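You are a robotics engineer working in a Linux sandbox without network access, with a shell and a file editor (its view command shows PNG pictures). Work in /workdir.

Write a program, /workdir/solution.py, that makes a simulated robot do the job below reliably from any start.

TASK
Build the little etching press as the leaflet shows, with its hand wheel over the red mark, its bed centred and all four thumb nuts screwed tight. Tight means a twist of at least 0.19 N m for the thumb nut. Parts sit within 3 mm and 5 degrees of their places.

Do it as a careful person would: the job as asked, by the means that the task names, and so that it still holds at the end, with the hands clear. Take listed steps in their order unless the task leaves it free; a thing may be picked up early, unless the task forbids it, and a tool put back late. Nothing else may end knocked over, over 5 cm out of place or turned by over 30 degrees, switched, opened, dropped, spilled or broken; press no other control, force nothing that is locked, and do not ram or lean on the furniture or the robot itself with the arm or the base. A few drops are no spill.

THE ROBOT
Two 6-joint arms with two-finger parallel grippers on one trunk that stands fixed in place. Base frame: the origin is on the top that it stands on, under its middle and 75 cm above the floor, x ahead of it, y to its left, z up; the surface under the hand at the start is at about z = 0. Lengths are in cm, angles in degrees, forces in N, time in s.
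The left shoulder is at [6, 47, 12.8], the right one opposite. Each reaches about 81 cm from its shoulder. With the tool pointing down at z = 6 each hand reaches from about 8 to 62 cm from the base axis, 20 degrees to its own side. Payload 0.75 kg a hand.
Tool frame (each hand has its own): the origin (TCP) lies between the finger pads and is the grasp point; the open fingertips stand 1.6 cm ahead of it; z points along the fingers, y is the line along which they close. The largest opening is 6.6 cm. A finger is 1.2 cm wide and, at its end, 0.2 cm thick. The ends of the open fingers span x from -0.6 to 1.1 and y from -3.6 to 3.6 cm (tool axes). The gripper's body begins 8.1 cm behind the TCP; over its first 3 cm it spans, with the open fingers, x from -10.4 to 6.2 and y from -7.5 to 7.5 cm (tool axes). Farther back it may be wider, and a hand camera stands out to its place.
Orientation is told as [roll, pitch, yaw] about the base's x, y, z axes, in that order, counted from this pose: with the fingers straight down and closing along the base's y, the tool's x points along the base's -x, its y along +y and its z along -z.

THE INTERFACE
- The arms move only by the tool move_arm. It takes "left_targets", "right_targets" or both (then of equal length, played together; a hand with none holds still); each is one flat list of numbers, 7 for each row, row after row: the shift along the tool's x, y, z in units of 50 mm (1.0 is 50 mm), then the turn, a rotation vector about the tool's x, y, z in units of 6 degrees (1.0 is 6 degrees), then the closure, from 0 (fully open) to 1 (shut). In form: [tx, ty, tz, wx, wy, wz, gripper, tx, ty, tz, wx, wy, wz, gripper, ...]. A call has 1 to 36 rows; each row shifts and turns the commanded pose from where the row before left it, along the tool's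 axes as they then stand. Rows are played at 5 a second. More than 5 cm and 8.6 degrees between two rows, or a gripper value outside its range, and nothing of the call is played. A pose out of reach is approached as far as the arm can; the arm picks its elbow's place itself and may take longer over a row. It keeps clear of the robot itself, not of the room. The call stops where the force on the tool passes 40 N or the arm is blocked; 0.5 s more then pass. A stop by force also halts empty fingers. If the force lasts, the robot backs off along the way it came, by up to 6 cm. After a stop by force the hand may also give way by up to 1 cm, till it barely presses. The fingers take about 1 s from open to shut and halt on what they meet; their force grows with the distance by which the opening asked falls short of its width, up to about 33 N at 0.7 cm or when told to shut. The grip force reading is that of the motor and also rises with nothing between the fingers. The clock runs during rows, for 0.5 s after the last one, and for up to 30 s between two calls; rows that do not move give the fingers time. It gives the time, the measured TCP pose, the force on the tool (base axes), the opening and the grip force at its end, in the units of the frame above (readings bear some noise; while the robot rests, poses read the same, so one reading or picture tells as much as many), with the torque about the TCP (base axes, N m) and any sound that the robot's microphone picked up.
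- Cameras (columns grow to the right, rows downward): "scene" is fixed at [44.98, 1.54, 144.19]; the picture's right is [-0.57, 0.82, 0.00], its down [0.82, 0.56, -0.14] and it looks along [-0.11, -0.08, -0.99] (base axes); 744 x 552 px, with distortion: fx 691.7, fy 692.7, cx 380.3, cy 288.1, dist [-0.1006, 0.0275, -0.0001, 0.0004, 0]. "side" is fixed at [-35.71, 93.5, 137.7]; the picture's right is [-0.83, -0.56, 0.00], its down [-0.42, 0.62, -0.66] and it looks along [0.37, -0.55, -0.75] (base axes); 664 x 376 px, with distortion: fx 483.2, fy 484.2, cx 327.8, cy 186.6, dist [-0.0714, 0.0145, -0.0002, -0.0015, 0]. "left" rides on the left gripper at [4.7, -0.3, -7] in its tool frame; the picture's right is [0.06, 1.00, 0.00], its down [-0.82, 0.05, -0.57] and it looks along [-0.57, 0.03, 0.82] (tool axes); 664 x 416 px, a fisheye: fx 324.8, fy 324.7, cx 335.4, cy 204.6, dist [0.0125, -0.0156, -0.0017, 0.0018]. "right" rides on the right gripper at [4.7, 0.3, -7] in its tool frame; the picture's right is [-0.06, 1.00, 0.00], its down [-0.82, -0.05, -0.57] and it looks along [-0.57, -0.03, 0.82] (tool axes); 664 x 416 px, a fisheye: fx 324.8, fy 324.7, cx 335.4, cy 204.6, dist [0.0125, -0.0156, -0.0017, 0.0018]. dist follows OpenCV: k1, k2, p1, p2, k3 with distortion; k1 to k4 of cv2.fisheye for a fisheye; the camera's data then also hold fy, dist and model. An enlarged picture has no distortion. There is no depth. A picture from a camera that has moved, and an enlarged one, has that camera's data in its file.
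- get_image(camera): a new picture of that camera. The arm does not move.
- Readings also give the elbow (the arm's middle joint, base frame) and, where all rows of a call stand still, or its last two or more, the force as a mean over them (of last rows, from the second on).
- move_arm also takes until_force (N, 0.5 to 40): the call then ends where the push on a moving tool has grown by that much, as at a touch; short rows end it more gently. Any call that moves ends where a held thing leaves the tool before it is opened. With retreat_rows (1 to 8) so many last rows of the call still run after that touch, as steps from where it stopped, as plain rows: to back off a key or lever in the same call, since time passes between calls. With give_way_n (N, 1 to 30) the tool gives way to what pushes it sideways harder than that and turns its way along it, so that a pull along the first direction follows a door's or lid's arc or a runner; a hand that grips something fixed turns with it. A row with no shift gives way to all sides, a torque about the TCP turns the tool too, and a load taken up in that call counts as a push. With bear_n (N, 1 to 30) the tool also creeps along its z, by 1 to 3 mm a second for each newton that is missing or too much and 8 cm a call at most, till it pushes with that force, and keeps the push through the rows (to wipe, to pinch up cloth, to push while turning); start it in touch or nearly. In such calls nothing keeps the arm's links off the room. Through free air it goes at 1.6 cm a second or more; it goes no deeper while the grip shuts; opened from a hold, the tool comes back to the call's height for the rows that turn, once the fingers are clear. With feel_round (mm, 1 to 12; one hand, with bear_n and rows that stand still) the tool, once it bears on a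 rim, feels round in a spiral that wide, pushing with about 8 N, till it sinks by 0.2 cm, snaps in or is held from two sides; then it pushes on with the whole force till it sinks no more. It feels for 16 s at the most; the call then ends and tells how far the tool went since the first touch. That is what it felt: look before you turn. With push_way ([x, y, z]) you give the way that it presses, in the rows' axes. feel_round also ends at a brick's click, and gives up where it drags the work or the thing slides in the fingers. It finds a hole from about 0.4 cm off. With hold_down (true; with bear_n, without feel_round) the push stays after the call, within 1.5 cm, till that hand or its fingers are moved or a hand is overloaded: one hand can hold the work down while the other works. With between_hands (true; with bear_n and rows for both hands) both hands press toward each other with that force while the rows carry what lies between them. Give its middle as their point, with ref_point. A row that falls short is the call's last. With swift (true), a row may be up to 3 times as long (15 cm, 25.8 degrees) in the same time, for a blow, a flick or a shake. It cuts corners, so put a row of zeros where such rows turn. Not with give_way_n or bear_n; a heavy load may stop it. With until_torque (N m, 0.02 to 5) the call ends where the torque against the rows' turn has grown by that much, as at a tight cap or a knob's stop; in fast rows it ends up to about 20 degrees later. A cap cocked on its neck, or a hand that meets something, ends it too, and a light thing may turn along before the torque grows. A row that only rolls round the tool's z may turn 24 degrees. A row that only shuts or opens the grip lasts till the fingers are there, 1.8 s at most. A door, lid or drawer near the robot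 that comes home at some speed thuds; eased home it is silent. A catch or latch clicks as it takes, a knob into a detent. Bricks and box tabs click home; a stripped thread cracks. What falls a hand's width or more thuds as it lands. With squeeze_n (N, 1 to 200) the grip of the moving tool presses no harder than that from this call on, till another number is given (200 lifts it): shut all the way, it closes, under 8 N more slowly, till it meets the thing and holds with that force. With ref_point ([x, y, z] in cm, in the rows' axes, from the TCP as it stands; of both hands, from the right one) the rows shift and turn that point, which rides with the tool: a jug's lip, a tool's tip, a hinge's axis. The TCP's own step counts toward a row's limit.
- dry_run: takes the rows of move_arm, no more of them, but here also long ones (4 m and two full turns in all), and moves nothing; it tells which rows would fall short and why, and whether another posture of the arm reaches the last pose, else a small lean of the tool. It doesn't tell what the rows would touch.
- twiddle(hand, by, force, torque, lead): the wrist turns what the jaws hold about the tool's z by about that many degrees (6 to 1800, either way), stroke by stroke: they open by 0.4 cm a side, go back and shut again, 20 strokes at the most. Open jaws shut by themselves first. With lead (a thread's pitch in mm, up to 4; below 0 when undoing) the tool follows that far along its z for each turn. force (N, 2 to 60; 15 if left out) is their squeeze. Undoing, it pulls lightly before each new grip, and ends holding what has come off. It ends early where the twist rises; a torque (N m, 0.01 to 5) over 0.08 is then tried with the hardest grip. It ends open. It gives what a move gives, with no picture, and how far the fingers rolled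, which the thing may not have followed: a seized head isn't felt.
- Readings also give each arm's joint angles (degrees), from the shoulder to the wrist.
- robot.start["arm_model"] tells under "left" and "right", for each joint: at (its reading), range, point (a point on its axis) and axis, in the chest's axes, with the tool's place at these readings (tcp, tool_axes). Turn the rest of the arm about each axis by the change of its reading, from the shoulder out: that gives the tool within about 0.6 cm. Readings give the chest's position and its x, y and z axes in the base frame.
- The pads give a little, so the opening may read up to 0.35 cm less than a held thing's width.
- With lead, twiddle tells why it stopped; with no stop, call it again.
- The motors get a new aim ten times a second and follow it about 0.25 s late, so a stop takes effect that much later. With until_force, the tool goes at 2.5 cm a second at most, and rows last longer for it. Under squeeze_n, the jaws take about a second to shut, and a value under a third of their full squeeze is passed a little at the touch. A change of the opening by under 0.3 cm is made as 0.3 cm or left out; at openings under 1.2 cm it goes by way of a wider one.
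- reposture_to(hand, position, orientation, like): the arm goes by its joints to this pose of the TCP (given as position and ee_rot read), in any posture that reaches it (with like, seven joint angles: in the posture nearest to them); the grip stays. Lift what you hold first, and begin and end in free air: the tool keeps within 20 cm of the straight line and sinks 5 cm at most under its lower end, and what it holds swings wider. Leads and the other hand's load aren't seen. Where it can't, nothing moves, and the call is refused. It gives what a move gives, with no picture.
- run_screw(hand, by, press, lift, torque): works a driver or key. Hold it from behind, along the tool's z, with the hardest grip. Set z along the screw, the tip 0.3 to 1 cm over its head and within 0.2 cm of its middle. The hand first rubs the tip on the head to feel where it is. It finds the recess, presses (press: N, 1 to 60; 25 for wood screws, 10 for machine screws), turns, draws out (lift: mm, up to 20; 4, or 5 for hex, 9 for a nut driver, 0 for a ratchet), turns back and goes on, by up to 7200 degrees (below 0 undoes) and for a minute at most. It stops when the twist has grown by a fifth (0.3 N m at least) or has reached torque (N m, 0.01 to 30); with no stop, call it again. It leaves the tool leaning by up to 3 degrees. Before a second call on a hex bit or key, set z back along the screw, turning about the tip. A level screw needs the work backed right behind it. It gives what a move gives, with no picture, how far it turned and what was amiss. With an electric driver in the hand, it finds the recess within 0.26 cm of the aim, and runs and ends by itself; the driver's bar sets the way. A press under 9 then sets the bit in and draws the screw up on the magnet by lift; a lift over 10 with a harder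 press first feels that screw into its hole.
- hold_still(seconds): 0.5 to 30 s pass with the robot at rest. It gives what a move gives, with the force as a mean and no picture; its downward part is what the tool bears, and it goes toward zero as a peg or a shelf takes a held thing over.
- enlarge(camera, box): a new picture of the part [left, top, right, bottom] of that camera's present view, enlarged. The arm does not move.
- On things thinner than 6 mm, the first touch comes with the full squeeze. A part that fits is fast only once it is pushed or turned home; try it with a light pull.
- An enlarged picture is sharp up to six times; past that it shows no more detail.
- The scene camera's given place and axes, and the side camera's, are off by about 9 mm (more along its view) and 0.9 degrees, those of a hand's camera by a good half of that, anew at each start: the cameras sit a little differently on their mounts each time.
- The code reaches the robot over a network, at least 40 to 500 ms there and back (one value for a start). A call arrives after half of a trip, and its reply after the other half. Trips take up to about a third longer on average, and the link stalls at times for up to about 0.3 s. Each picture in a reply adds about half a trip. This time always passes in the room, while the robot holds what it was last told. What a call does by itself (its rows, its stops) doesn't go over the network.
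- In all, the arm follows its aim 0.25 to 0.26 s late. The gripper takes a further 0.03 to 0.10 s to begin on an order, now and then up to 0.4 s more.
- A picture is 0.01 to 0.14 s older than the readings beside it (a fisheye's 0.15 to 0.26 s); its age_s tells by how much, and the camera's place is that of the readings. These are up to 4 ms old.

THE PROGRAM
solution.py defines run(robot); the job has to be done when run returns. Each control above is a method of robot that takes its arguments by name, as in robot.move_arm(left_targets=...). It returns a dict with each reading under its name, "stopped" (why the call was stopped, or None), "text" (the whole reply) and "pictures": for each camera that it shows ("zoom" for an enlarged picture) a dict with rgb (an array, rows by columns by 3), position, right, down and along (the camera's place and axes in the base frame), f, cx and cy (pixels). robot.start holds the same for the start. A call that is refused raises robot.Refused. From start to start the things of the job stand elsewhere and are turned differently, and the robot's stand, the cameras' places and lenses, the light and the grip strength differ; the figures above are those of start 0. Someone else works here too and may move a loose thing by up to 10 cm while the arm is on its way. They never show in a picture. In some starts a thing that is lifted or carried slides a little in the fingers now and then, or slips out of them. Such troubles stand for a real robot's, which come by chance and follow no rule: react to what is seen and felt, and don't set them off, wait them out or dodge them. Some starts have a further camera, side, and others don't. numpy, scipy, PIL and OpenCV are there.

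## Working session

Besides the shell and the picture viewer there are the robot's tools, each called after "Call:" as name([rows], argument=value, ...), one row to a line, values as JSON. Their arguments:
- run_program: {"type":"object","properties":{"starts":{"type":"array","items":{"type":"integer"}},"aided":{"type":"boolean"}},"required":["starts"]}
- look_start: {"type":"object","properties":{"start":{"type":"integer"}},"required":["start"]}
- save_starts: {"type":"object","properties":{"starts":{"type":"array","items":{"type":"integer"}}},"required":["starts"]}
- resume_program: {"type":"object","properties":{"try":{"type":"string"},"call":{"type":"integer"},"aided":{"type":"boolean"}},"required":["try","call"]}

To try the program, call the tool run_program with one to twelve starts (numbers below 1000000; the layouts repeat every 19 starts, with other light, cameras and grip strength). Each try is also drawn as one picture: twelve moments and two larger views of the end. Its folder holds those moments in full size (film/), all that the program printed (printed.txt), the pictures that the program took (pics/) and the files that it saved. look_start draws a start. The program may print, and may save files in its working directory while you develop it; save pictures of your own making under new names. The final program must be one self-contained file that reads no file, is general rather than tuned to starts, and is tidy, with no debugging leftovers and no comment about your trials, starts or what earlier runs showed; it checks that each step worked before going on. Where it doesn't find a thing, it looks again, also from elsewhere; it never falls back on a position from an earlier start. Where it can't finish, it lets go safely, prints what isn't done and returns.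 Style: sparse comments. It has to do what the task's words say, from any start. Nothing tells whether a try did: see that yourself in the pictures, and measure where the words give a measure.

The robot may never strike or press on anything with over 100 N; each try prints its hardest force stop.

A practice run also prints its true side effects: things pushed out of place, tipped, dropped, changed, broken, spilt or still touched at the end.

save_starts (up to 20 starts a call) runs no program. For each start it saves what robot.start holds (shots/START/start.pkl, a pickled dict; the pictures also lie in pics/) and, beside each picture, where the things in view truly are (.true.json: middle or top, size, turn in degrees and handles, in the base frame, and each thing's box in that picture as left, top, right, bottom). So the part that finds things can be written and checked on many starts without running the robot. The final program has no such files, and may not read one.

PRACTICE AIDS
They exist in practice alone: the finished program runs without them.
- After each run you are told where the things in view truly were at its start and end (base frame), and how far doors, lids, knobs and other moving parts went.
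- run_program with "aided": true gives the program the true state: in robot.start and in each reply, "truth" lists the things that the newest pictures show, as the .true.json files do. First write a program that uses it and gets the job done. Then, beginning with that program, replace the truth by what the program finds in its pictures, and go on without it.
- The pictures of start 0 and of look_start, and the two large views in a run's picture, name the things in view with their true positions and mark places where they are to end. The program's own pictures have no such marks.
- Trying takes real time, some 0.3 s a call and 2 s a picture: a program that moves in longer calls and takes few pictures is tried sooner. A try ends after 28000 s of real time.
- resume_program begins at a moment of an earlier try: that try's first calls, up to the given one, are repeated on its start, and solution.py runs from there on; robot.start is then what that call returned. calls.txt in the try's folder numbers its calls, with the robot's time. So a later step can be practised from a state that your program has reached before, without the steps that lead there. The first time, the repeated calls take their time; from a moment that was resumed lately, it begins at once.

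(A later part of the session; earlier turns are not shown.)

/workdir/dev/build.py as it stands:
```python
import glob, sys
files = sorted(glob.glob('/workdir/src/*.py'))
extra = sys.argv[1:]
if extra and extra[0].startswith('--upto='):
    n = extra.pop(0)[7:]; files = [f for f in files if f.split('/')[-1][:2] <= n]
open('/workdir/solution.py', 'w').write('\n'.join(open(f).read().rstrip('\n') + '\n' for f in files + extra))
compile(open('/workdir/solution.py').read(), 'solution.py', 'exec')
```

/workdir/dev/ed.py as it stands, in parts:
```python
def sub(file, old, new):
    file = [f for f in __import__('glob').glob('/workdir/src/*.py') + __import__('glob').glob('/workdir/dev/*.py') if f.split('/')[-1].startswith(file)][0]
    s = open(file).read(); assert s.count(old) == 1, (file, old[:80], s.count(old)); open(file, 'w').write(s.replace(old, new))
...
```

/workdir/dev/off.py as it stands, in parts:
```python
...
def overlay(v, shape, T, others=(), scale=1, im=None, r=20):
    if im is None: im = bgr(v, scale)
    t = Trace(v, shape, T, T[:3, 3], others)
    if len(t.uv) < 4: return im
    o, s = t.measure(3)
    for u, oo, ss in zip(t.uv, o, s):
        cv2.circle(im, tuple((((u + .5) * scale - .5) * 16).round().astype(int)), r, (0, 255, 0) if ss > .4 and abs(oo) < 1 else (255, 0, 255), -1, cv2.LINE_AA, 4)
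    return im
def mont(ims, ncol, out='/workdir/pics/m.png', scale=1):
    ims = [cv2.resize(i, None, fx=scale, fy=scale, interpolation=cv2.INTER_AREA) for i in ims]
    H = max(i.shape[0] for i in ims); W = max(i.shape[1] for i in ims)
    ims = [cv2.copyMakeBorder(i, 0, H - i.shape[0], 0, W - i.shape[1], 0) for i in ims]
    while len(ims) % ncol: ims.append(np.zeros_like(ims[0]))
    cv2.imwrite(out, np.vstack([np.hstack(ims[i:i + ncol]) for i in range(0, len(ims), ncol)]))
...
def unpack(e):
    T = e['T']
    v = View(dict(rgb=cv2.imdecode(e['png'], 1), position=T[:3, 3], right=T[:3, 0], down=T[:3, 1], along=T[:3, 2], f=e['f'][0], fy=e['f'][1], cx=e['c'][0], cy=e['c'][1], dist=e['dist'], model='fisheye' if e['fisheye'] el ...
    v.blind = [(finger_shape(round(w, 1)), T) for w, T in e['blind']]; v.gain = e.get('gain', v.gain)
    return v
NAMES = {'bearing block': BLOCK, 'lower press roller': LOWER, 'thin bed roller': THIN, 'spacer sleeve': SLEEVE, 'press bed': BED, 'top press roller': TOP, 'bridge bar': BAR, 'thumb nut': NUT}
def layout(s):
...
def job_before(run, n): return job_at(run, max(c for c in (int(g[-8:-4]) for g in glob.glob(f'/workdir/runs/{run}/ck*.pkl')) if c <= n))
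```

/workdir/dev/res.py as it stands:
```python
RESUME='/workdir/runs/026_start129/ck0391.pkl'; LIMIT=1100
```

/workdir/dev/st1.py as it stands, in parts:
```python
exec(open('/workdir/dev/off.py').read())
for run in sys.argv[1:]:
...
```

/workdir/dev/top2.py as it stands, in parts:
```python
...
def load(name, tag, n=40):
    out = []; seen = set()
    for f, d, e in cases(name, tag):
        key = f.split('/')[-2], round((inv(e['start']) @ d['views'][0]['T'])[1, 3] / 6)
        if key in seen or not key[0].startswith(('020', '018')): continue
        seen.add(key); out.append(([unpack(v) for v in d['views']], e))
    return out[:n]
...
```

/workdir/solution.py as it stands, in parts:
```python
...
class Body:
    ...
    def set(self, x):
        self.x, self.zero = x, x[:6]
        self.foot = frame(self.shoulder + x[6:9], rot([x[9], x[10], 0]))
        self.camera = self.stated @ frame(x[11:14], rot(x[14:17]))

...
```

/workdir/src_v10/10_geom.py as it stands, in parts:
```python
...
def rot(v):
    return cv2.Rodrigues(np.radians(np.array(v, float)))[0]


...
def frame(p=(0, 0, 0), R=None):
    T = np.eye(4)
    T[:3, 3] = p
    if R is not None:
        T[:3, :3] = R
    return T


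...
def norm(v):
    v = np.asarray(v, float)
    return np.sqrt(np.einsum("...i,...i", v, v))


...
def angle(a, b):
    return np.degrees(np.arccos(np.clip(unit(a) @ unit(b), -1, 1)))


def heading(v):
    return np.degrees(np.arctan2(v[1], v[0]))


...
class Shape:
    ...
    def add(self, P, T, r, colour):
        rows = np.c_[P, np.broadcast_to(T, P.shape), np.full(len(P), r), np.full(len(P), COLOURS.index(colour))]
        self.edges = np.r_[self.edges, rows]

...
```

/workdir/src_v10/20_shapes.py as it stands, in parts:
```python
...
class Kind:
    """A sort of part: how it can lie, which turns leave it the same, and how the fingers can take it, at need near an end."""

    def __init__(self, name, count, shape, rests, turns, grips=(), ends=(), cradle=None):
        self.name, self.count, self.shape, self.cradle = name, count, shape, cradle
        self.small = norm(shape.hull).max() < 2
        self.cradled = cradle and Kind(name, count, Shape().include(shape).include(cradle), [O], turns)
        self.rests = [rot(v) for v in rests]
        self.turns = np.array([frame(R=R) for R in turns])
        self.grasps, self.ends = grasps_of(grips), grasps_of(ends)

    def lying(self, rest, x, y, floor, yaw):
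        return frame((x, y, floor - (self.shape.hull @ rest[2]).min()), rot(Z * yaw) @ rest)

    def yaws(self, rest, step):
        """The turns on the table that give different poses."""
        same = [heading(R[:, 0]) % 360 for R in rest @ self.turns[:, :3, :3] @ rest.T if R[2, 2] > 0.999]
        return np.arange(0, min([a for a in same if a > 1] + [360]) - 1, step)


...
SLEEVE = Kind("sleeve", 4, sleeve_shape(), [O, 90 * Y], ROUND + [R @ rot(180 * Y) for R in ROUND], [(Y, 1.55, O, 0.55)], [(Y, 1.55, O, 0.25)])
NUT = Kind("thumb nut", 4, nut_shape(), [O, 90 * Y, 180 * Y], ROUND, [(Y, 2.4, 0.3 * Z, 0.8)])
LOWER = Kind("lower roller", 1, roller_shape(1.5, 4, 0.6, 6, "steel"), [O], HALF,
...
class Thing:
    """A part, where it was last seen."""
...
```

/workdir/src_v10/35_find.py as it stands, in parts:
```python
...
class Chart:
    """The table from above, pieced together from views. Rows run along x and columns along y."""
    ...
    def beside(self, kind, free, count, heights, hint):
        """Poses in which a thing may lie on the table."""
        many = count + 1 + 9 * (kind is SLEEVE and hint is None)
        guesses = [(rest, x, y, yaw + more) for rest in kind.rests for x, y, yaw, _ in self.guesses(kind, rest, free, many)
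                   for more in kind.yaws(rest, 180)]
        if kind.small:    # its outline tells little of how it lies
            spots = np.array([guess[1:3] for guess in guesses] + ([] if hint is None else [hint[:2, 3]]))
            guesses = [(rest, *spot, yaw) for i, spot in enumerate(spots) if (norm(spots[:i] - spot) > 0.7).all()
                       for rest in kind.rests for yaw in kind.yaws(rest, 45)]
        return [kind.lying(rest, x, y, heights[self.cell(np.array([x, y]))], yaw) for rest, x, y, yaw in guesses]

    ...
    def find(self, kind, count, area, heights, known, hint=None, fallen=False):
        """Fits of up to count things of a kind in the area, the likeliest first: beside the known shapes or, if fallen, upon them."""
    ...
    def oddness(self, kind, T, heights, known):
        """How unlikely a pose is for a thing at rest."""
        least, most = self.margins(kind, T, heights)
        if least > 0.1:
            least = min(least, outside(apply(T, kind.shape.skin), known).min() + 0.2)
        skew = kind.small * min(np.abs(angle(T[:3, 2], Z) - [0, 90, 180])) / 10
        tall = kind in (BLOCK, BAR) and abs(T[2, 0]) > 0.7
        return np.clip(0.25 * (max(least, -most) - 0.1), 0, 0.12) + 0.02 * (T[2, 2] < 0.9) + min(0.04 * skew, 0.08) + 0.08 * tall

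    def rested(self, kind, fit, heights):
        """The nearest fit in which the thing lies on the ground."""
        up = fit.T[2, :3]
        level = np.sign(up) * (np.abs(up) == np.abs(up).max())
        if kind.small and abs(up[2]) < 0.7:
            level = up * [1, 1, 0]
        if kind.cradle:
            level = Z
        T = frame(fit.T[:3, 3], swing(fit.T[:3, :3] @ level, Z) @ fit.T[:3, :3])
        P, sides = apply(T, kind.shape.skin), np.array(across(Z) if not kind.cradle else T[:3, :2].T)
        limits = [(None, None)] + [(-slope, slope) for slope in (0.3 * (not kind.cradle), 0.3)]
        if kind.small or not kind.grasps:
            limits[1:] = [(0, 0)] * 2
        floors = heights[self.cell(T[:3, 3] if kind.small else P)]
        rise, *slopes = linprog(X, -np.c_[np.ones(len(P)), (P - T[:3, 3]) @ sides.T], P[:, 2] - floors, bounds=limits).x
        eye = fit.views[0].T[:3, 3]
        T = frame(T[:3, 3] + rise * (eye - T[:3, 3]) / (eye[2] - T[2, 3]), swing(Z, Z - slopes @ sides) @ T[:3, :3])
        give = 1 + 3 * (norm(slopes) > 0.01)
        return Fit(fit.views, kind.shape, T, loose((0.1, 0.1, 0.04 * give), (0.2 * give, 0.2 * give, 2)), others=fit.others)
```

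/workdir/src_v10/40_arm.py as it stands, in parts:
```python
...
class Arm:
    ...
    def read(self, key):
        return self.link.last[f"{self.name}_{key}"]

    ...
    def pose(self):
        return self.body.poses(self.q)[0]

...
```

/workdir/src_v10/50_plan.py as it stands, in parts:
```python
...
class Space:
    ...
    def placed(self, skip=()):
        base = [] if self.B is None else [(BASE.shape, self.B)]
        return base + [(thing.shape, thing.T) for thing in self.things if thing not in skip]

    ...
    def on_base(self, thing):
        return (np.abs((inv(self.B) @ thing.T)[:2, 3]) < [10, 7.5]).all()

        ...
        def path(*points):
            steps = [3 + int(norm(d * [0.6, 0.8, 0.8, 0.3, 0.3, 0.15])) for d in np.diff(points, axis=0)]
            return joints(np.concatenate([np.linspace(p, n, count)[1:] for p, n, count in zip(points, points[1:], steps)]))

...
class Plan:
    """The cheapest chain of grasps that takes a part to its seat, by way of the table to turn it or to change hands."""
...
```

```bash
cd /workdir; cat > /tmp/e.py <<'EOF'
exec(open('/workdir/dev/ed.py').read())
sub('20', '''    """A sort of part: how it can lie, which turns leave it the same, and how the fingers can take it, at need near an end."""

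    def __init__(self, name, count, shape, rests, turns, grips=(), ends=(), cradle=None):''',
'''    """A sort of part: how it rests or, after a fall, leans; which turns leave it the same; how it is taken, at need near an end."""

    def __init__(self, name, count, shape, rests, turns, grips=(), ends=(), cradle=None, leans=()):''')
sub('20', '''        self.rests = [rot(v) for v in rests]
''', '''        self.rests, self.leans = [rot(v) for v in rests], [rot(v) for v in leans]
        self.tilts = np.array([0, 90, 180, *map(norm, leans)])
''')
sub('20', '''ROUND, [(Y, 2.4, 0.3 * Z, 0.8)])''', '''ROUND, [(Y, 2.4, 0.3 * Z, 0.8)], leans=[59 * Y])''')
sub('35', '''                       for rest in kind.rests for yaw in kind.yaws(rest, 45)]''', '''                       for rest in kind.rests + kind.leans for yaw in kind.yaws(rest, 45)]''')
sub('35', '''min(np.abs(angle(T[:3, 2], Z) - [0, 90, 180])) / 10''', '''min(np.abs(angle(T[:3, 2], Z) - kind.tilts)) / 10''')
sub('35', '''        if kind.small and abs(up[2]) < 0.7:
            level = up * [1, 1, 0]
''', '''        if kind.small:
            level = rot(Z * heading(up)) @ rot(Y * min(kind.tilts, key=lambda tilt: abs(tilt - angle(up, Z)))) @ Z
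''')
EOF
python3 /tmp/e.py; sed -n 1,75p src/10_geom.py; cat dev/ed.py
```

```text
"""Builds the little etching press. Lengths are in cm and angles in degrees; poses are 4 x 4 matrices."""
import contextlib
import functools
import itertools

import cv2
import numpy as np
from scipy.linalg import block_diag
from scipy.ndimage import binary_fill_holes
from scipy.optimize import least_squares, linprog
from scipy.spatial import ConvexHull
from scipy.spatial.transform import Rotation

X, Y, Z = np.eye(3)
DOWN = np.diag([-1.0, 1.0, -1.0])
RNG = np.random.default_rng(0)
cv2.setNumThreads(1)


# ---------------------------------------------------------------- geometry

def rot(v):
    return cv2.Rodrigues(np.radians(np.array(v, float)))[0]


def rotvec(R):
    return np.degrees(Rotation.from_matrix(R[:3, :3]).as_rotvec())


def frame(p=(0, 0, 0), R=None):
    T = np.eye(4)
    T[:3, 3] = p
    if R is not None:
        T[:3, :3] = R
    return T


def inv(T):
    return frame(-T[:3, :3].T @ T[:3, 3], T[:3, :3].T)


def apply(T, P):
    return np.asarray(P, float) @ T[:3, :3].T + T[:3, 3]


def norm(v):
    v = np.asarray(v, float)
    return np.sqrt(np.einsum("...i,...i", v, v))


def unit(v):
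    v = np.asarray(v, float)
    return v / (norm(v)[..., None] + 1e-12)


def angle(a, b):
    return np.degrees(np.arccos(np.clip(unit(a) @ unit(b), -1, 1)))


def heading(v):
    return np.degrees(np.arctan2(v[1], v[0]))


def twist(d, pivot):
    """The motion that turns by d[3:6] about pivot and shifts by d[:3]."""
    R = rot(d[3:6])
    return frame(pivot - R @ pivot + d[:3], R)


def gap(A, B):
    """The shift and turn that take pose B to pose A."""
    return np.r_[A[:3, 3] - B[:3, 3], rotvec(A[:3, :3] @ B[:3, :3].T)]


def shifted(T, d):
def sub(file, old, new):
    file = [f for f in __import__('glob').glob('/workdir/src/*.py') + __import__('glob').glob('/workdir/dev/*.py') if f.split('/')[-1].startswith(file)][0]
    s = open(file).read(); assert s.count(old) == 1, (file, old[:80], s.count(old)); open(file, 'w').write(s.replace(old, new))
def cut(file, start, end, new):
    file = [f for f in __import__('glob').glob('/workdir/src/*.py') + __import__('glob').glob('/workdir/dev/*.py') if f.split('/')[-1].startswith(file)][0]
    s = open(file).read(); assert s.count(start) == 1, (file, start, s.count(start)); i = s.index(start); j = s.index(end, i) if end else len(s); open(file, 'w').write(s[:i] + new + s[j:])
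```

```bash
cd /workdir; cat > /tmp/t1.py <<'EOF'
exec(open('/workdir/dev/off.py').read())
run='030_start193'
ims=[]
for f in sorted(glob.glob(f'runs/{run}/v*_recognise.pkl')):
    d=pickle.load(open(f,'rb')); n=int(os.path.basename(f)[1:5])
    if d['fits'][0]['kind']!='thumb nut': continue
    job=job_before(run,n); sp=job.space
    views=[unpack(e) for e in d['views']]
    T0=d['fits'][0]['start']
    near = sp.table & (norm(Chart.grid - T0[:3, 3] * [1, 1, 0]) < 3.5)
    t=time.time()
    fits=Chart(views).find(NUT,1,near,sp.heights,[(s,T) for s,T in sp.placed() if norm(T[:3,3]-T0[:3,3])>2],T0)
    print(n,'old %.2f'%d['fits'][0]['score'],d['fits'][0]['T'][:3,3],'%.0f'%angle(d['fits'][0]['T'][:3,2],Z),'new',[('%.2f'%g.score,g.count,g.T[:3,3],'tilt %.0f yaw %.0f'%(angle(g.T[:3,2],Z),heading(g.T[:3,2]))) for g in fits],'%.1fs'%(time.time()-t))
    if fits and T0[1,3]<-50: ims.append(overlay(views[0],NUT.shape,fits[0].T)[180:480,180:480])
mont(ims,4,'/tmp/m.jpg',0.8)
EOF
python3 /tmp/t1.py
```

```text
642 old 0.66 [ 36.2  -48.33   0.88] 0 new [('0.66', 180, array([ 36.21, -48.33,   0.87]), 'tilt 0 yaw -139')] 1.0s
679 old 0.31 [ 44.68 -54.06   1.39] 93 new [('0.64', 160, array([ 45.06, -54.07,   1.15]), 'tilt 59 yaw -59')] 1.8s
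684 old 0.39 [ 45.1 -54.2   0.8] 2 new [('0.69', 202, array([ 45.  , -54.03,   1.12]), 'tilt 59 yaw -59')] 2.4s
719 old 0.32 [ 44.41 -54.23   1.28] 88 new [('0.54', 196, array([ 45.12, -54.03,   1.14]), 'tilt 59 yaw -59')] 1.1s
724 old 0.35 [ 44.93 -53.8    1.25] 87 new [('0.51', 185, array([ 44.93, -54.13,   1.14]), 'tilt 59 yaw -59')] 1.1s
759 old 0.00 [23.18 -0.4   3.25] 90 new [] 0.2s
764 old 0.00 [23.18 -0.4   3.25] 90 new [] 0.1s
828 old 0.61 [ 33.45 -22.4    1.66] 1 new [('0.60', 177, array([ 33.46, -22.4 ,   1.65]), 'tilt 0 yaw -46')] 1.8s
989 old 0.67 [ 27.41 -44.7    0.86] 0 new [('0.67', 179, array([ 27.41, -44.7 ,   0.86]), 'tilt 0 yaw -145')] 1.0s
1009 old 0.71 [13.96 -0.05  0.9 ] 0 new [('0.71', 179, array([13.96, -0.05,  0.88]), 'tilt 0 yaw -33')] 1.9s
1149 old 0.61 [ 27.25 -34.55   1.69] 0 new [('0.61', 179, array([ 27.26, -34.55,   1.68]), 'tilt 0 yaw -112')] 1.6s
1321 old 0.35 [ 44.85 -54.59   1.25] 90 new [('0.71', 206, array([ 44.94, -54.07,   1.12]), 'tilt 59 yaw -59')] 1.4s
1329 old 0.36 [ 45.04 -54.05   1.27] 97 new [('0.72', 201, array([ 45.01, -54.12,   1.12]), 'tilt 59 yaw -59')] 2.4s
1392 old 0.39 [ 45.07 -54.17   0.84] 1 new [('0.69', 207, array([ 44.97, -54.06,   1.12]), 'tilt 59 yaw -59')] 2.3s
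1398 old 0.28 [ 45.25 -53.9    1.25] 90 new [('0.51', 185, array([ 45.09, -54.08,   1.15]), 'tilt 59 yaw -59')] 0.9s
1433 old 0.36 [23.19 -0.15  3.41] 88 new [('0.53', 98, array([23.26, -0.44,  3.25]), 'tilt 64 yaw 2')] 1.0s
1438 old 0.00 [23.09 -0.48  3.25] 90 new [] 0.1s
```

View /tmp/m.jpg

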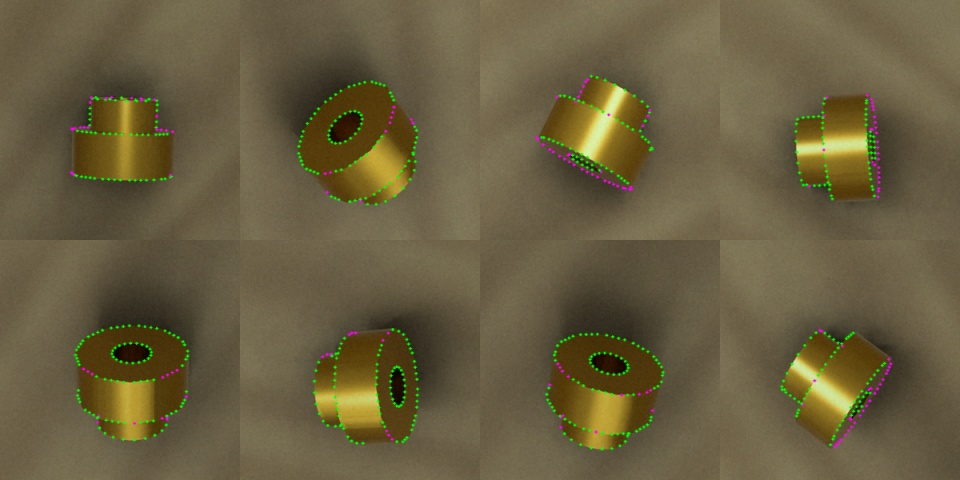

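```bash
cd /workdir; cat > /tmp/t2.py <<'EOF'
exec(open('/workdir/dev/off.py').read())
run='030_start193'
ims=[]
d=pickle.load(open(f'runs/{run}/v1433_recognise.pkl','rb')); n=1433
job=job_before(run,n); sp=job.space
views=[unpack(e) for e in d['views']]
T0=d['fits'][0]['start']; print(sp.B[:3,3], sp.on_base(Thing(NUT,T0)))
near = sp.table & (norm(Chart.grid - T0[:3, 3] * [1, 1, 0]) < 3.5)
fits=Chart(views).find(NUT,1,near,sp.heights,sp.placed(),T0)
print([(g.score,g.count,g.T[:3,3]) for g in fits])
ims.append(overlay(views[0],NUT.shape,fits[0].T if fits else T0,sp.placed()))
mont(ims,1,'/tmp/m.jpg',0.8)
# the plan for the tilted nut
d=pickle.load(open(f'runs/{run}/v1329_recognise.pkl','rb'))
views=[unpack(e) for e in d['views']]; T0=d['fits'][0]['start']
near = sp.table & (norm(Chart.grid - T0[:3, 3] * [1, 1, 0]) < 3.5)
T=Chart(views).find(NUT,1,near,sp.heights,sp.placed(),T0)[0].T
th=Thing(NUT,T); sp.add(th)
seat=[s for s in job.seats if not s.thing][0]
for yaw in range(0,360,45):
    th.T=frame(T[:3,3],rot(Z*yaw)@T[:3,:3]); t=time.time()
    p=Plan(sp,seat,[th],None,[])
    print(yaw,'%.1f'%p.cost,[(m.arm.name,m.pose[:3,3].round(1),'t%.0f l%.0f r%.2f'%(angle(m.pose[:3,2],Z),angle(m.hover[:3,2],-Z),m.rise)) for m in p.moves],'%.1fs'%(time.time()-t))
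EOF
python3 /tmp/t2.py
```

```text
[32.08 -0.78  2.  ] True
[(0.5495059403578937, 102, array([23.22, -0.55,  3.31]))]
0 16.7 [('right', array([ 45. , -54.1,   1.1]), 't59 l14 r0.00'), ('right', array([12. , -6. ,  1.2]), 't90 l18 r0.00'), ('right', array([12. , -6. ,  1.2]), 't90 l45 r0.00'), ('right', array([ 8. , 12. ,  0.8]), 't0 l45 r0.00'), ('left', array([ 8. , 12. ,  0.8]), 't0 l0 r0.00'), ('left', array([35. ,  4.3, 12. ]), 't0 l0 r0.10')] 0.7s
45 inf [] 0.6s
90 8.3 [('right', array([ 45. , -54.1,   1.1]), 't59 l32 r0.00'), ('right', array([12. ,  6. ,  0.8]), 't0 l27 r0.00'), ('left', array([12. ,  6. ,  0.8]), 't0 l0 r0.00'), ('left', array([35. ,  4.3, 12. ]), 't0 l0 r0.10')] 0.4s
135 8.3 [('right', array([ 45. , -54.1,   1.1]), 't59 l32 r0.00'), ('right', array([12. ,  6. ,  0.8]), 't0 l27 r0.00'), ('left', array([12. ,  6. ,  0.8]), 't0 l0 r0.00'), ('left', array([35. ,  4.3, 12. ]), 't0 l0 r0.10')] 0.4s
180 8.3 [('right', array([ 45. , -54.1,   1.1]), 't59 l32 r0.00'), ('right', array([12. ,  6. ,  0.8]), 't0 l27 r0.00'), ('left', array([12. ,  6. ,  0.8]), 't0 l0 r0.00'), ('left', array([35. ,  4.3, 12. ]), 't0 l0 r0.10')] 0.4s
225 inf [] 0.6s
270 17.2 [('right', array([ 45. , -54.1,   1.1]), 't59 l24 r0.07'), ('right', array([12. , -6. ,  1.2]), 't90 l9 r0.00'), ('right', array([12. , -6. ,  1.2]), 't90 l45 r0.00'), ('right', array([ 8. , 12. ,  0.8]), 't0 l45 r0.00'), ('left', array([ 8. , 12. ,  0.8]), 't0 l0 r0.00'), ('left', array([35. ,  4.3, 12. ]), 't0 l0 r0.10')] 0.8s
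315 16.7 [('right', array([ 45. , -54.1,   1.1]), 't59 l14 r0.00'), ('right', array([12. , -6. ,  1.2]), 't90 l18 r0.00'), ('right', array([12. , -6. ,  1.2]), 't90 l45 r0.00'), ('right', array([ 8. , 12. ,  0.8]), 't0 l45 r0.00'), ('left', array([ 8. , 12. ,  0.8]), 't0 l0 r0.00'), ('left', array([35. ,  4.3, 12. ]), 't0 l0 r0.10')] 0.6s
```

View /tmp/m.jpg

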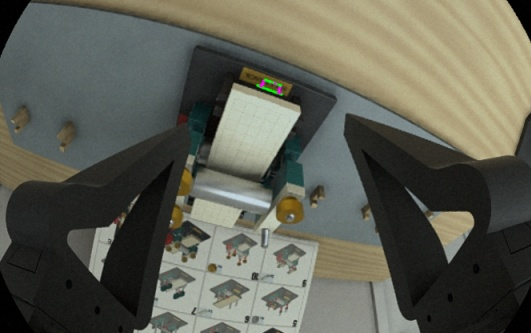

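```bash
cd /workdir; ls runs/030_start204 | grep -v -E "^(v|ck|chart)[0-9]"; echo "RESUME='/workdir/runs/030_start193/ck1283.pkl'; LIMIT=4200" > dev/res.py; python3 dev/build.py dev/trace.py dev/res.py; grep -n "c1283" runs/030_start193/log.txt | cut -c1-150 | head
```

```text
calls.txt
film
film.png
log.txt
pics
printed.txt
solution.py
1310:  1971 c1283  fill ======== thumb nut [ 3.    5.   10.05] cpu171 MB363
1311:  1971 c1283   search SEARCH thumb nut None
```

Call:
resume_program(try="030_start193", call=1283, aided=true)

```text
start 193: the program ran to its end; ended at 2296 s after 215 calls; force stops 0; side effects: none; picture: runs/031_start193/film.png
truly, at the start (base frame, cm): bearing block middle [30.7, 24.5, 2.3], turned 32.0 degrees; bearing block middle [20.3, 21.1, 2.1], turned 43.0 degrees; bearing block middle [48.2, 15.0, 2.3], turned -27.0 degrees; bearing block middle [47.1, 28.8, 2.3], turned -23.0 degrees; lower press roller middle [37.8, 17.0, 2.6], turned -180.0 degrees; thin bed roller middle [35.8, 32.0, 2.0], turned -180.0 degrees; thin bed roller middle [41.8, 32.0, 2.0], turned -180.0 degrees; spacer sleeve middle [46.5, 1.2, 1.5], turned 90.0 degrees; spacer sleeve middle [47.8, -31.3, 1.5], turned -174.0 degrees; spacer sleeve middle [7.0, -32.0, 0.7], turned -85.0 degrees; spacer sleeve middle [20.7, -32.9, 0.7], turned -91.0 degrees; press bed middle [36.6, -15.2, 1.4], turned -94.0 degrees; top press roller middle [39.9, -31.6, 3.9], turned -180.0 degrees; bridge bar middle [27.6, 33.3, 1.3], turned 77.0 degrees; bridge bar middle [28.0, 41.9, 1.0], turned 157.0 degrees; thumb nut middle [33.8, -23.2, 1.7], turned -120.0 degrees
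truly, at the end (base frame, cm): bearing block middle [32.8, 3.5, 3.5], turned -90.0 degrees; bearing block middle [32.8, 3.5, 7.9], turned 89.0 degrees; bearing block middle [32.7, -6.5, 3.5], turned 90.0 degrees; bearing block middle [32.8, -6.6, 7.9], turned -90.0 degrees; lower press roller middle [32.7, -1.6, 4.3], turned 180.0 degrees; thin bed roller middle [40.3, -1.6, 5.0], turned -1.0 degrees; thin bed roller middle [25.3, -1.5, 5.0], turned 179.0 degrees; spacer sleeve middle [29.8, 3.4, 5.7], turned 117.0 degrees; spacer sleeve middle [29.8, -6.5, 5.7], turned 166.0 degrees; spacer sleeve middle [35.8, -6.5, 5.7], turned 121.0 degrees; spacer sleeve middle [35.8, 3.4, 5.7], turned -108.0 degrees; press bed middle [32.8, -1.6, 6.4], turned -90.0 degrees; top press roller middle [32.8, -3.0, 8.7], turned -180.0 degrees; bridge bar middle [32.8, -6.6, 9.9], turned 90.0 degrees; bridge bar middle [32.7, 3.5, 9.9], turned -91.0 degrees; thumb nut middle [29.8, -6.5, 11.2], turned 10.0 degrees
```

```bash
cd /workdir; grep -v -E "glide|roll|anchor|  fit |lower ->|base_seen" runs/031_start193/log.txt | cut -c1-190 | head -70
```

```text
  1971 c1283  fill ======== thumb nut [ 3.    5.   10.05] cpu2 MB121
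  1971 c1283   search SEARCH thumb nut None
  2010 c1311    survey -> 9
  2010 c1311    note thumb nut STRAY [34.  12.8 11.2] t0
  2010 c1311    find thumb nut  next 0.00 | 0.59 [ 45.   -54.01   1.15] yaw-63 tilt59.0
  2010 c1311   search -> FOUND True
  2010 c1311   __init__ -> plan 16.7 right (45.0,-54.0,1.1) l13 e99 r0.00 o4.0 | right (12.0,-6.0,1.2) l18 e100 r0.00 o3.3 | right (12.0,-6.0,1.2) l45 e116 r0.00 o3.3 | right (8.0,12.0,0.8) 
  2022 c1316   recognise -> True [ 45.04 -54.05   1.08] yaw-45 tilt59.6
  2022 c1316   __init__ -> plan 16.3 right (45.0,-54.0,1.1) l14 e94 r0.00 o4.0 | right (12.0,-6.0,1.2) l18 e100 r0.00 o3.3 | right (12.0,-6.0,1.2) l45 e116 r0.00 o3.3 | right (8.0,12.0,0.8) 
  2022 c1316   pick right (45.0,-54.0,1.1) l14 e94 r0.00 o4.0
  2035 c1324   pick -> ok w2.24
  2035 c1324   __init__ -> plan 16.0 right (12.0,-6.0,1.2) l18 e100 r0.00 o3.3 | right (12.0,-6.0,1.2) l45 e116 r0.00 o3.3 | right (8.0,12.0,0.8) l45 e65 r0.00 o3.3 | left (8.0,12.0,0.8) l0 
  2042 c1328   inspect -> True held [0.17 0.03 0.79] w2.24
  2042 c1328   __init__ -> plan 16.0 right (8.0,-12.0,1.2) l18 e104 r0.00 o3.3 | right (8.0,-12.0,1.2) l45 e98 r0.00 o3.3 | right (8.0,12.0,0.8) l45 e65 r0.00 o3.3 | left (8.0,12.0,0.8) l0 e
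  2049 c1332   inspect -> True held [0.18 0.03 0.78] w2.24
  2049 c1332   __init__ -> plan 16.0 right (8.0,-12.0,1.2) l18 e104 r0.00 o3.3 | right (8.0,-12.0,1.2) l45 e98 r0.00 o3.3 | right (8.0,12.0,0.8) l45 e65 r0.00 o3.3 | left (8.0,12.0,0.8) l0 e
  2049 c1332   put_down right (8.0,-12.0,1.2) l18 e104 r0.00 o3.3
  2054 c1335    release 
  2057 c1337   __init__ -> plan 11.9 right (8.0,-12.0,1.2) l45 e91 r0.00 o4.0 | right (14.0,-6.0,0.8) l45 e117 r0.00 o3.3 | left (14.0,-6.0,0.8) l0 e47 r0.00 o3.3 | left (35.0,4.3,12.1) l0 e
  2063 c1342   recognise -> True [  8.03 -11.87   1.18] yaw92 tilt90.2
  2063 c1342   __init__ -> plan 12.1 right (8.0,-11.9,1.2) l46 e96 r0.10 o4.0 | right (14.0,-6.0,0.8) l45 e117 r0.00 o3.3 | left (14.0,-6.0,0.8) l0 e47 r0.00 o3.3 | left (35.0,4.3,12.1) l0 e
  2063 c1342   pick right (8.0,-11.9,1.2) l46 e96 r0.10 o4.0
  2075 c1348   pick -> ok w2.23
  2075 c1348   __init__ -> plan 8.2 right (12.0,-6.0,0.8) l45 e116 r0.00 o3.3 | left (12.0,-6.0,0.8) l0 e48 r0.00 o3.3 | left (35.0,4.3,12.1) l0 e40 r0.10 o3.3
  2084 c1352   inspect -> True held [-0.05  0.02  1.09] w2.23
  2084 c1352   __init__ -> plan 8.2 right (12.0,-6.0,0.8) l45 e118 r0.00 o3.3 | left (12.0,-6.0,0.8) l0 e48 r0.00 o3.3 | left (35.0,4.3,12.1) l0 e40 r0.10 o3.3
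  2084 c1352   put_down right (12.0,-6.0,0.8) l45 e118 r0.00 o3.3
  2090 c1355    release 
  2093 c1357   __init__ -> plan 1.4 left (12.0,-5.9,0.8) l0 e47 r0.00 o4.0 | left (35.0,4.3,12.1) l0 e40 r0.10 o3.3
  2105 c1363   recognise -> True [11.89 -5.84  0.86] yaw120 tilt0.0
  2105 c1363   __init__ -> plan 1.0 left (11.9,-5.8,0.9) l0 e48 r0.00 o4.0 | left (35.0,4.3,12.1) l0 e40 r0.10 o3.3
  2105 c1363   pick left (11.9,-5.8,0.9) l0 e48 r0.00 o4.0
  2114 c1368   pick -> ok w2.36
  2114 c1368   __init__ -> plan 1.1 left (35.0,4.3,12.1) l0 e40 r0.10 o3.3
  2119 c1372   inspect -> True held [0.24 0.02 0.94] w2.36
  2119 c1372   __init__ -> plan 0.8 left (35.0,4.3,12.1) l0 e40 r0.10 o3.3
  2119 c1372   insert left (35.0,4.3,12.1) l0 e40 r0.10 o3.3
  2126 c1378    release 
  2129 c1380   insert -> in
  2129 c1380   check_seat 
  2129 c1380    sides SIDES
  2131 c1384   check_seat -> SEATED [0. 0. 0.]
  2131 c1384  tighten -------- tighten
  2136 c1389   measure -> thumb nut [2.99 4.97 0.74] yaw 2
  2149 c1399   measure -> thumb nut [2.99 4.99 0.66] yaw 26
  2163 c1409   measure -> thumb nut [2.99 4.98 0.53] yaw 12
  2176 c1418   measure -> thumb nut [2.99 4.99 0.47] yaw 25
  2189 c1428   measure -> thumb nut [2.99 4.99 0.37] yaw 9
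  2203 c1437   measure -> thumb nut [2.99 4.97 0.24] yaw 26
  2217 c1448   measure -> thumb nut [2.99 4.98 0.17] yaw 6
  2235 c1458   measure -> thumb nut [3.   4.99 0.09] yaw 11
  2255 c1471   measure -> thumb nut [3.   4.98 0.03] yaw 13
  2267 c1476    STOP move_arm stopped in row 23 (left hand): the torque grew by the amount asked; the commanded pose is now the measured one []
  2278 c1488   measure -> thumb nut [ 3.    4.99 -0.01] yaw 12
  2278 c1488   back_off BACK left
  2281 c1490  centre_bed -------- bed
  2291 c1496   measure -> bed [ 0.03 -0.08  4.42] yaw 1
  2291 c1496  finish 
  2296 c1498  END 21.628054619
```

View /workdir/runs/031_start193/film.png

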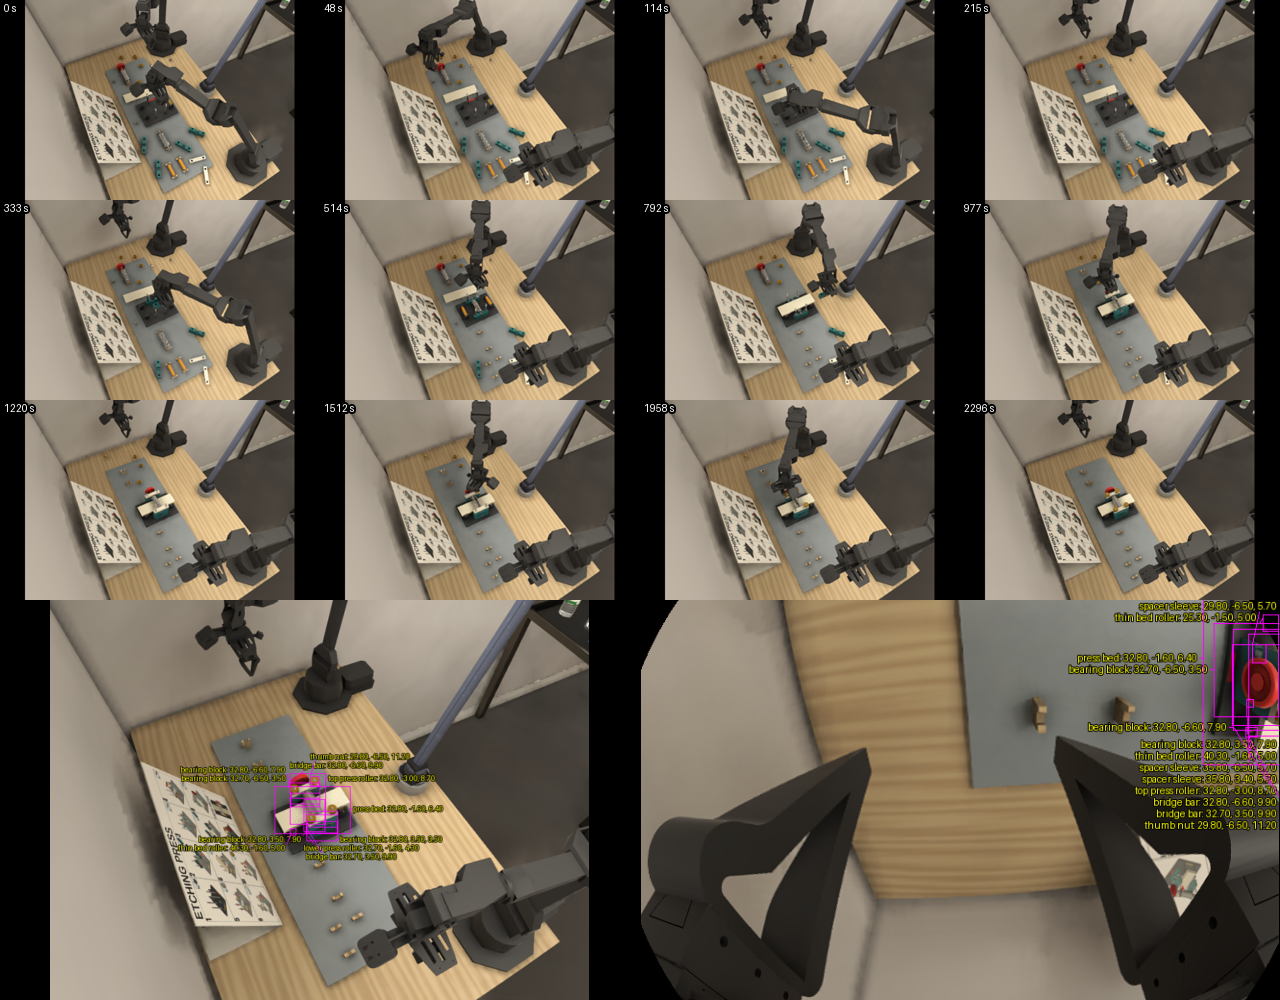

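```bash
cd /workdir; cp -r src src_v11; python3 dev/build.py; python3 -m pyflakes solution.py 2>&1 | head; awk 'length>155' solution.py | wc -l; awk '{ if (length>m) m=length } END {print m}' solution.py; grep -n -E "open\(|print\(|pickle|truth|import " solution.py; grep -n "#" solution.py | grep -v -- "-------" | cut -c1-200 | sed 's/.*#/#/' ; python3 - <<'EOF'
import ast,re,collections
s=open('/workdir/solution.py').read(); t=ast.parse(s)
names=[n.name for n in ast.walk(t) if isinstance(n,(ast.FunctionDef,ast.ClassDef))]+[x.id for n in t.body if isinstance(n,ast.Assign) for tg in n.targets for x in ast.walk(tg) if isinstance(x,ast.Name)]+[n.attr for n in ast.walk(t) if isinstance(n,ast.Attribute) and isinstance(n.ctx,ast.Store)]
print([n for n in set(names) if len(re.findall(r'\b'+n+r'\b',s))<2])
EOF
```

```text
python3.13: No module named pyflakes
0
149
2:import contextlib
3:import functools
4:import itertools
6:import cv2
7:import numpy as np
8:from scipy.linalg import block_diag
9:from scipy.ndimage import binary_fill_holes
10:from scipy.optimize import least_squares, linprog
11:from scipy.spatial import ConvexHull
12:from scipy.spatial.transform import Rotation
2111:        print(f"Not finished: {trouble}. Not in place: {missing}. Nuts not tight: {slack}.")
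# spin: how far its turn about z is always in doubt
# point, tangent, radius of the round body, colour
# planes with bounding balls; corners with colours
# heights over the table
# the middle of the pads along the tool's x
# shapes that hide things from this camera, with their poses in its frame
# takes out the camera's colour cast
# edges that fall together in the picture count once
# round bodies look thicker or thinner by their facets and by what they mirror
# its outline tells little of how it lies
# the hand and its load travel above this height
# inland: not at the table's edge or the leaflet's
# near an arm's foot only a grasp square to the arm fits
# what was seen from where the hand now is; a part let go at its seat
# from where the base should be to where it was seen from there
# tool poses that did not work; places where no part was to be had
# moving about
# looking round
# a part can lie on the flange of an arm's foot
# close looks
# the wheel can be out of view
# it rests on the roller's end
# handling
# their play on the posts goes outward, away from the rollers' ends
# it is laid in the open first: taken near an end or, if small, from any side as if it stood upright
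# it is wider across its corners
[]
```

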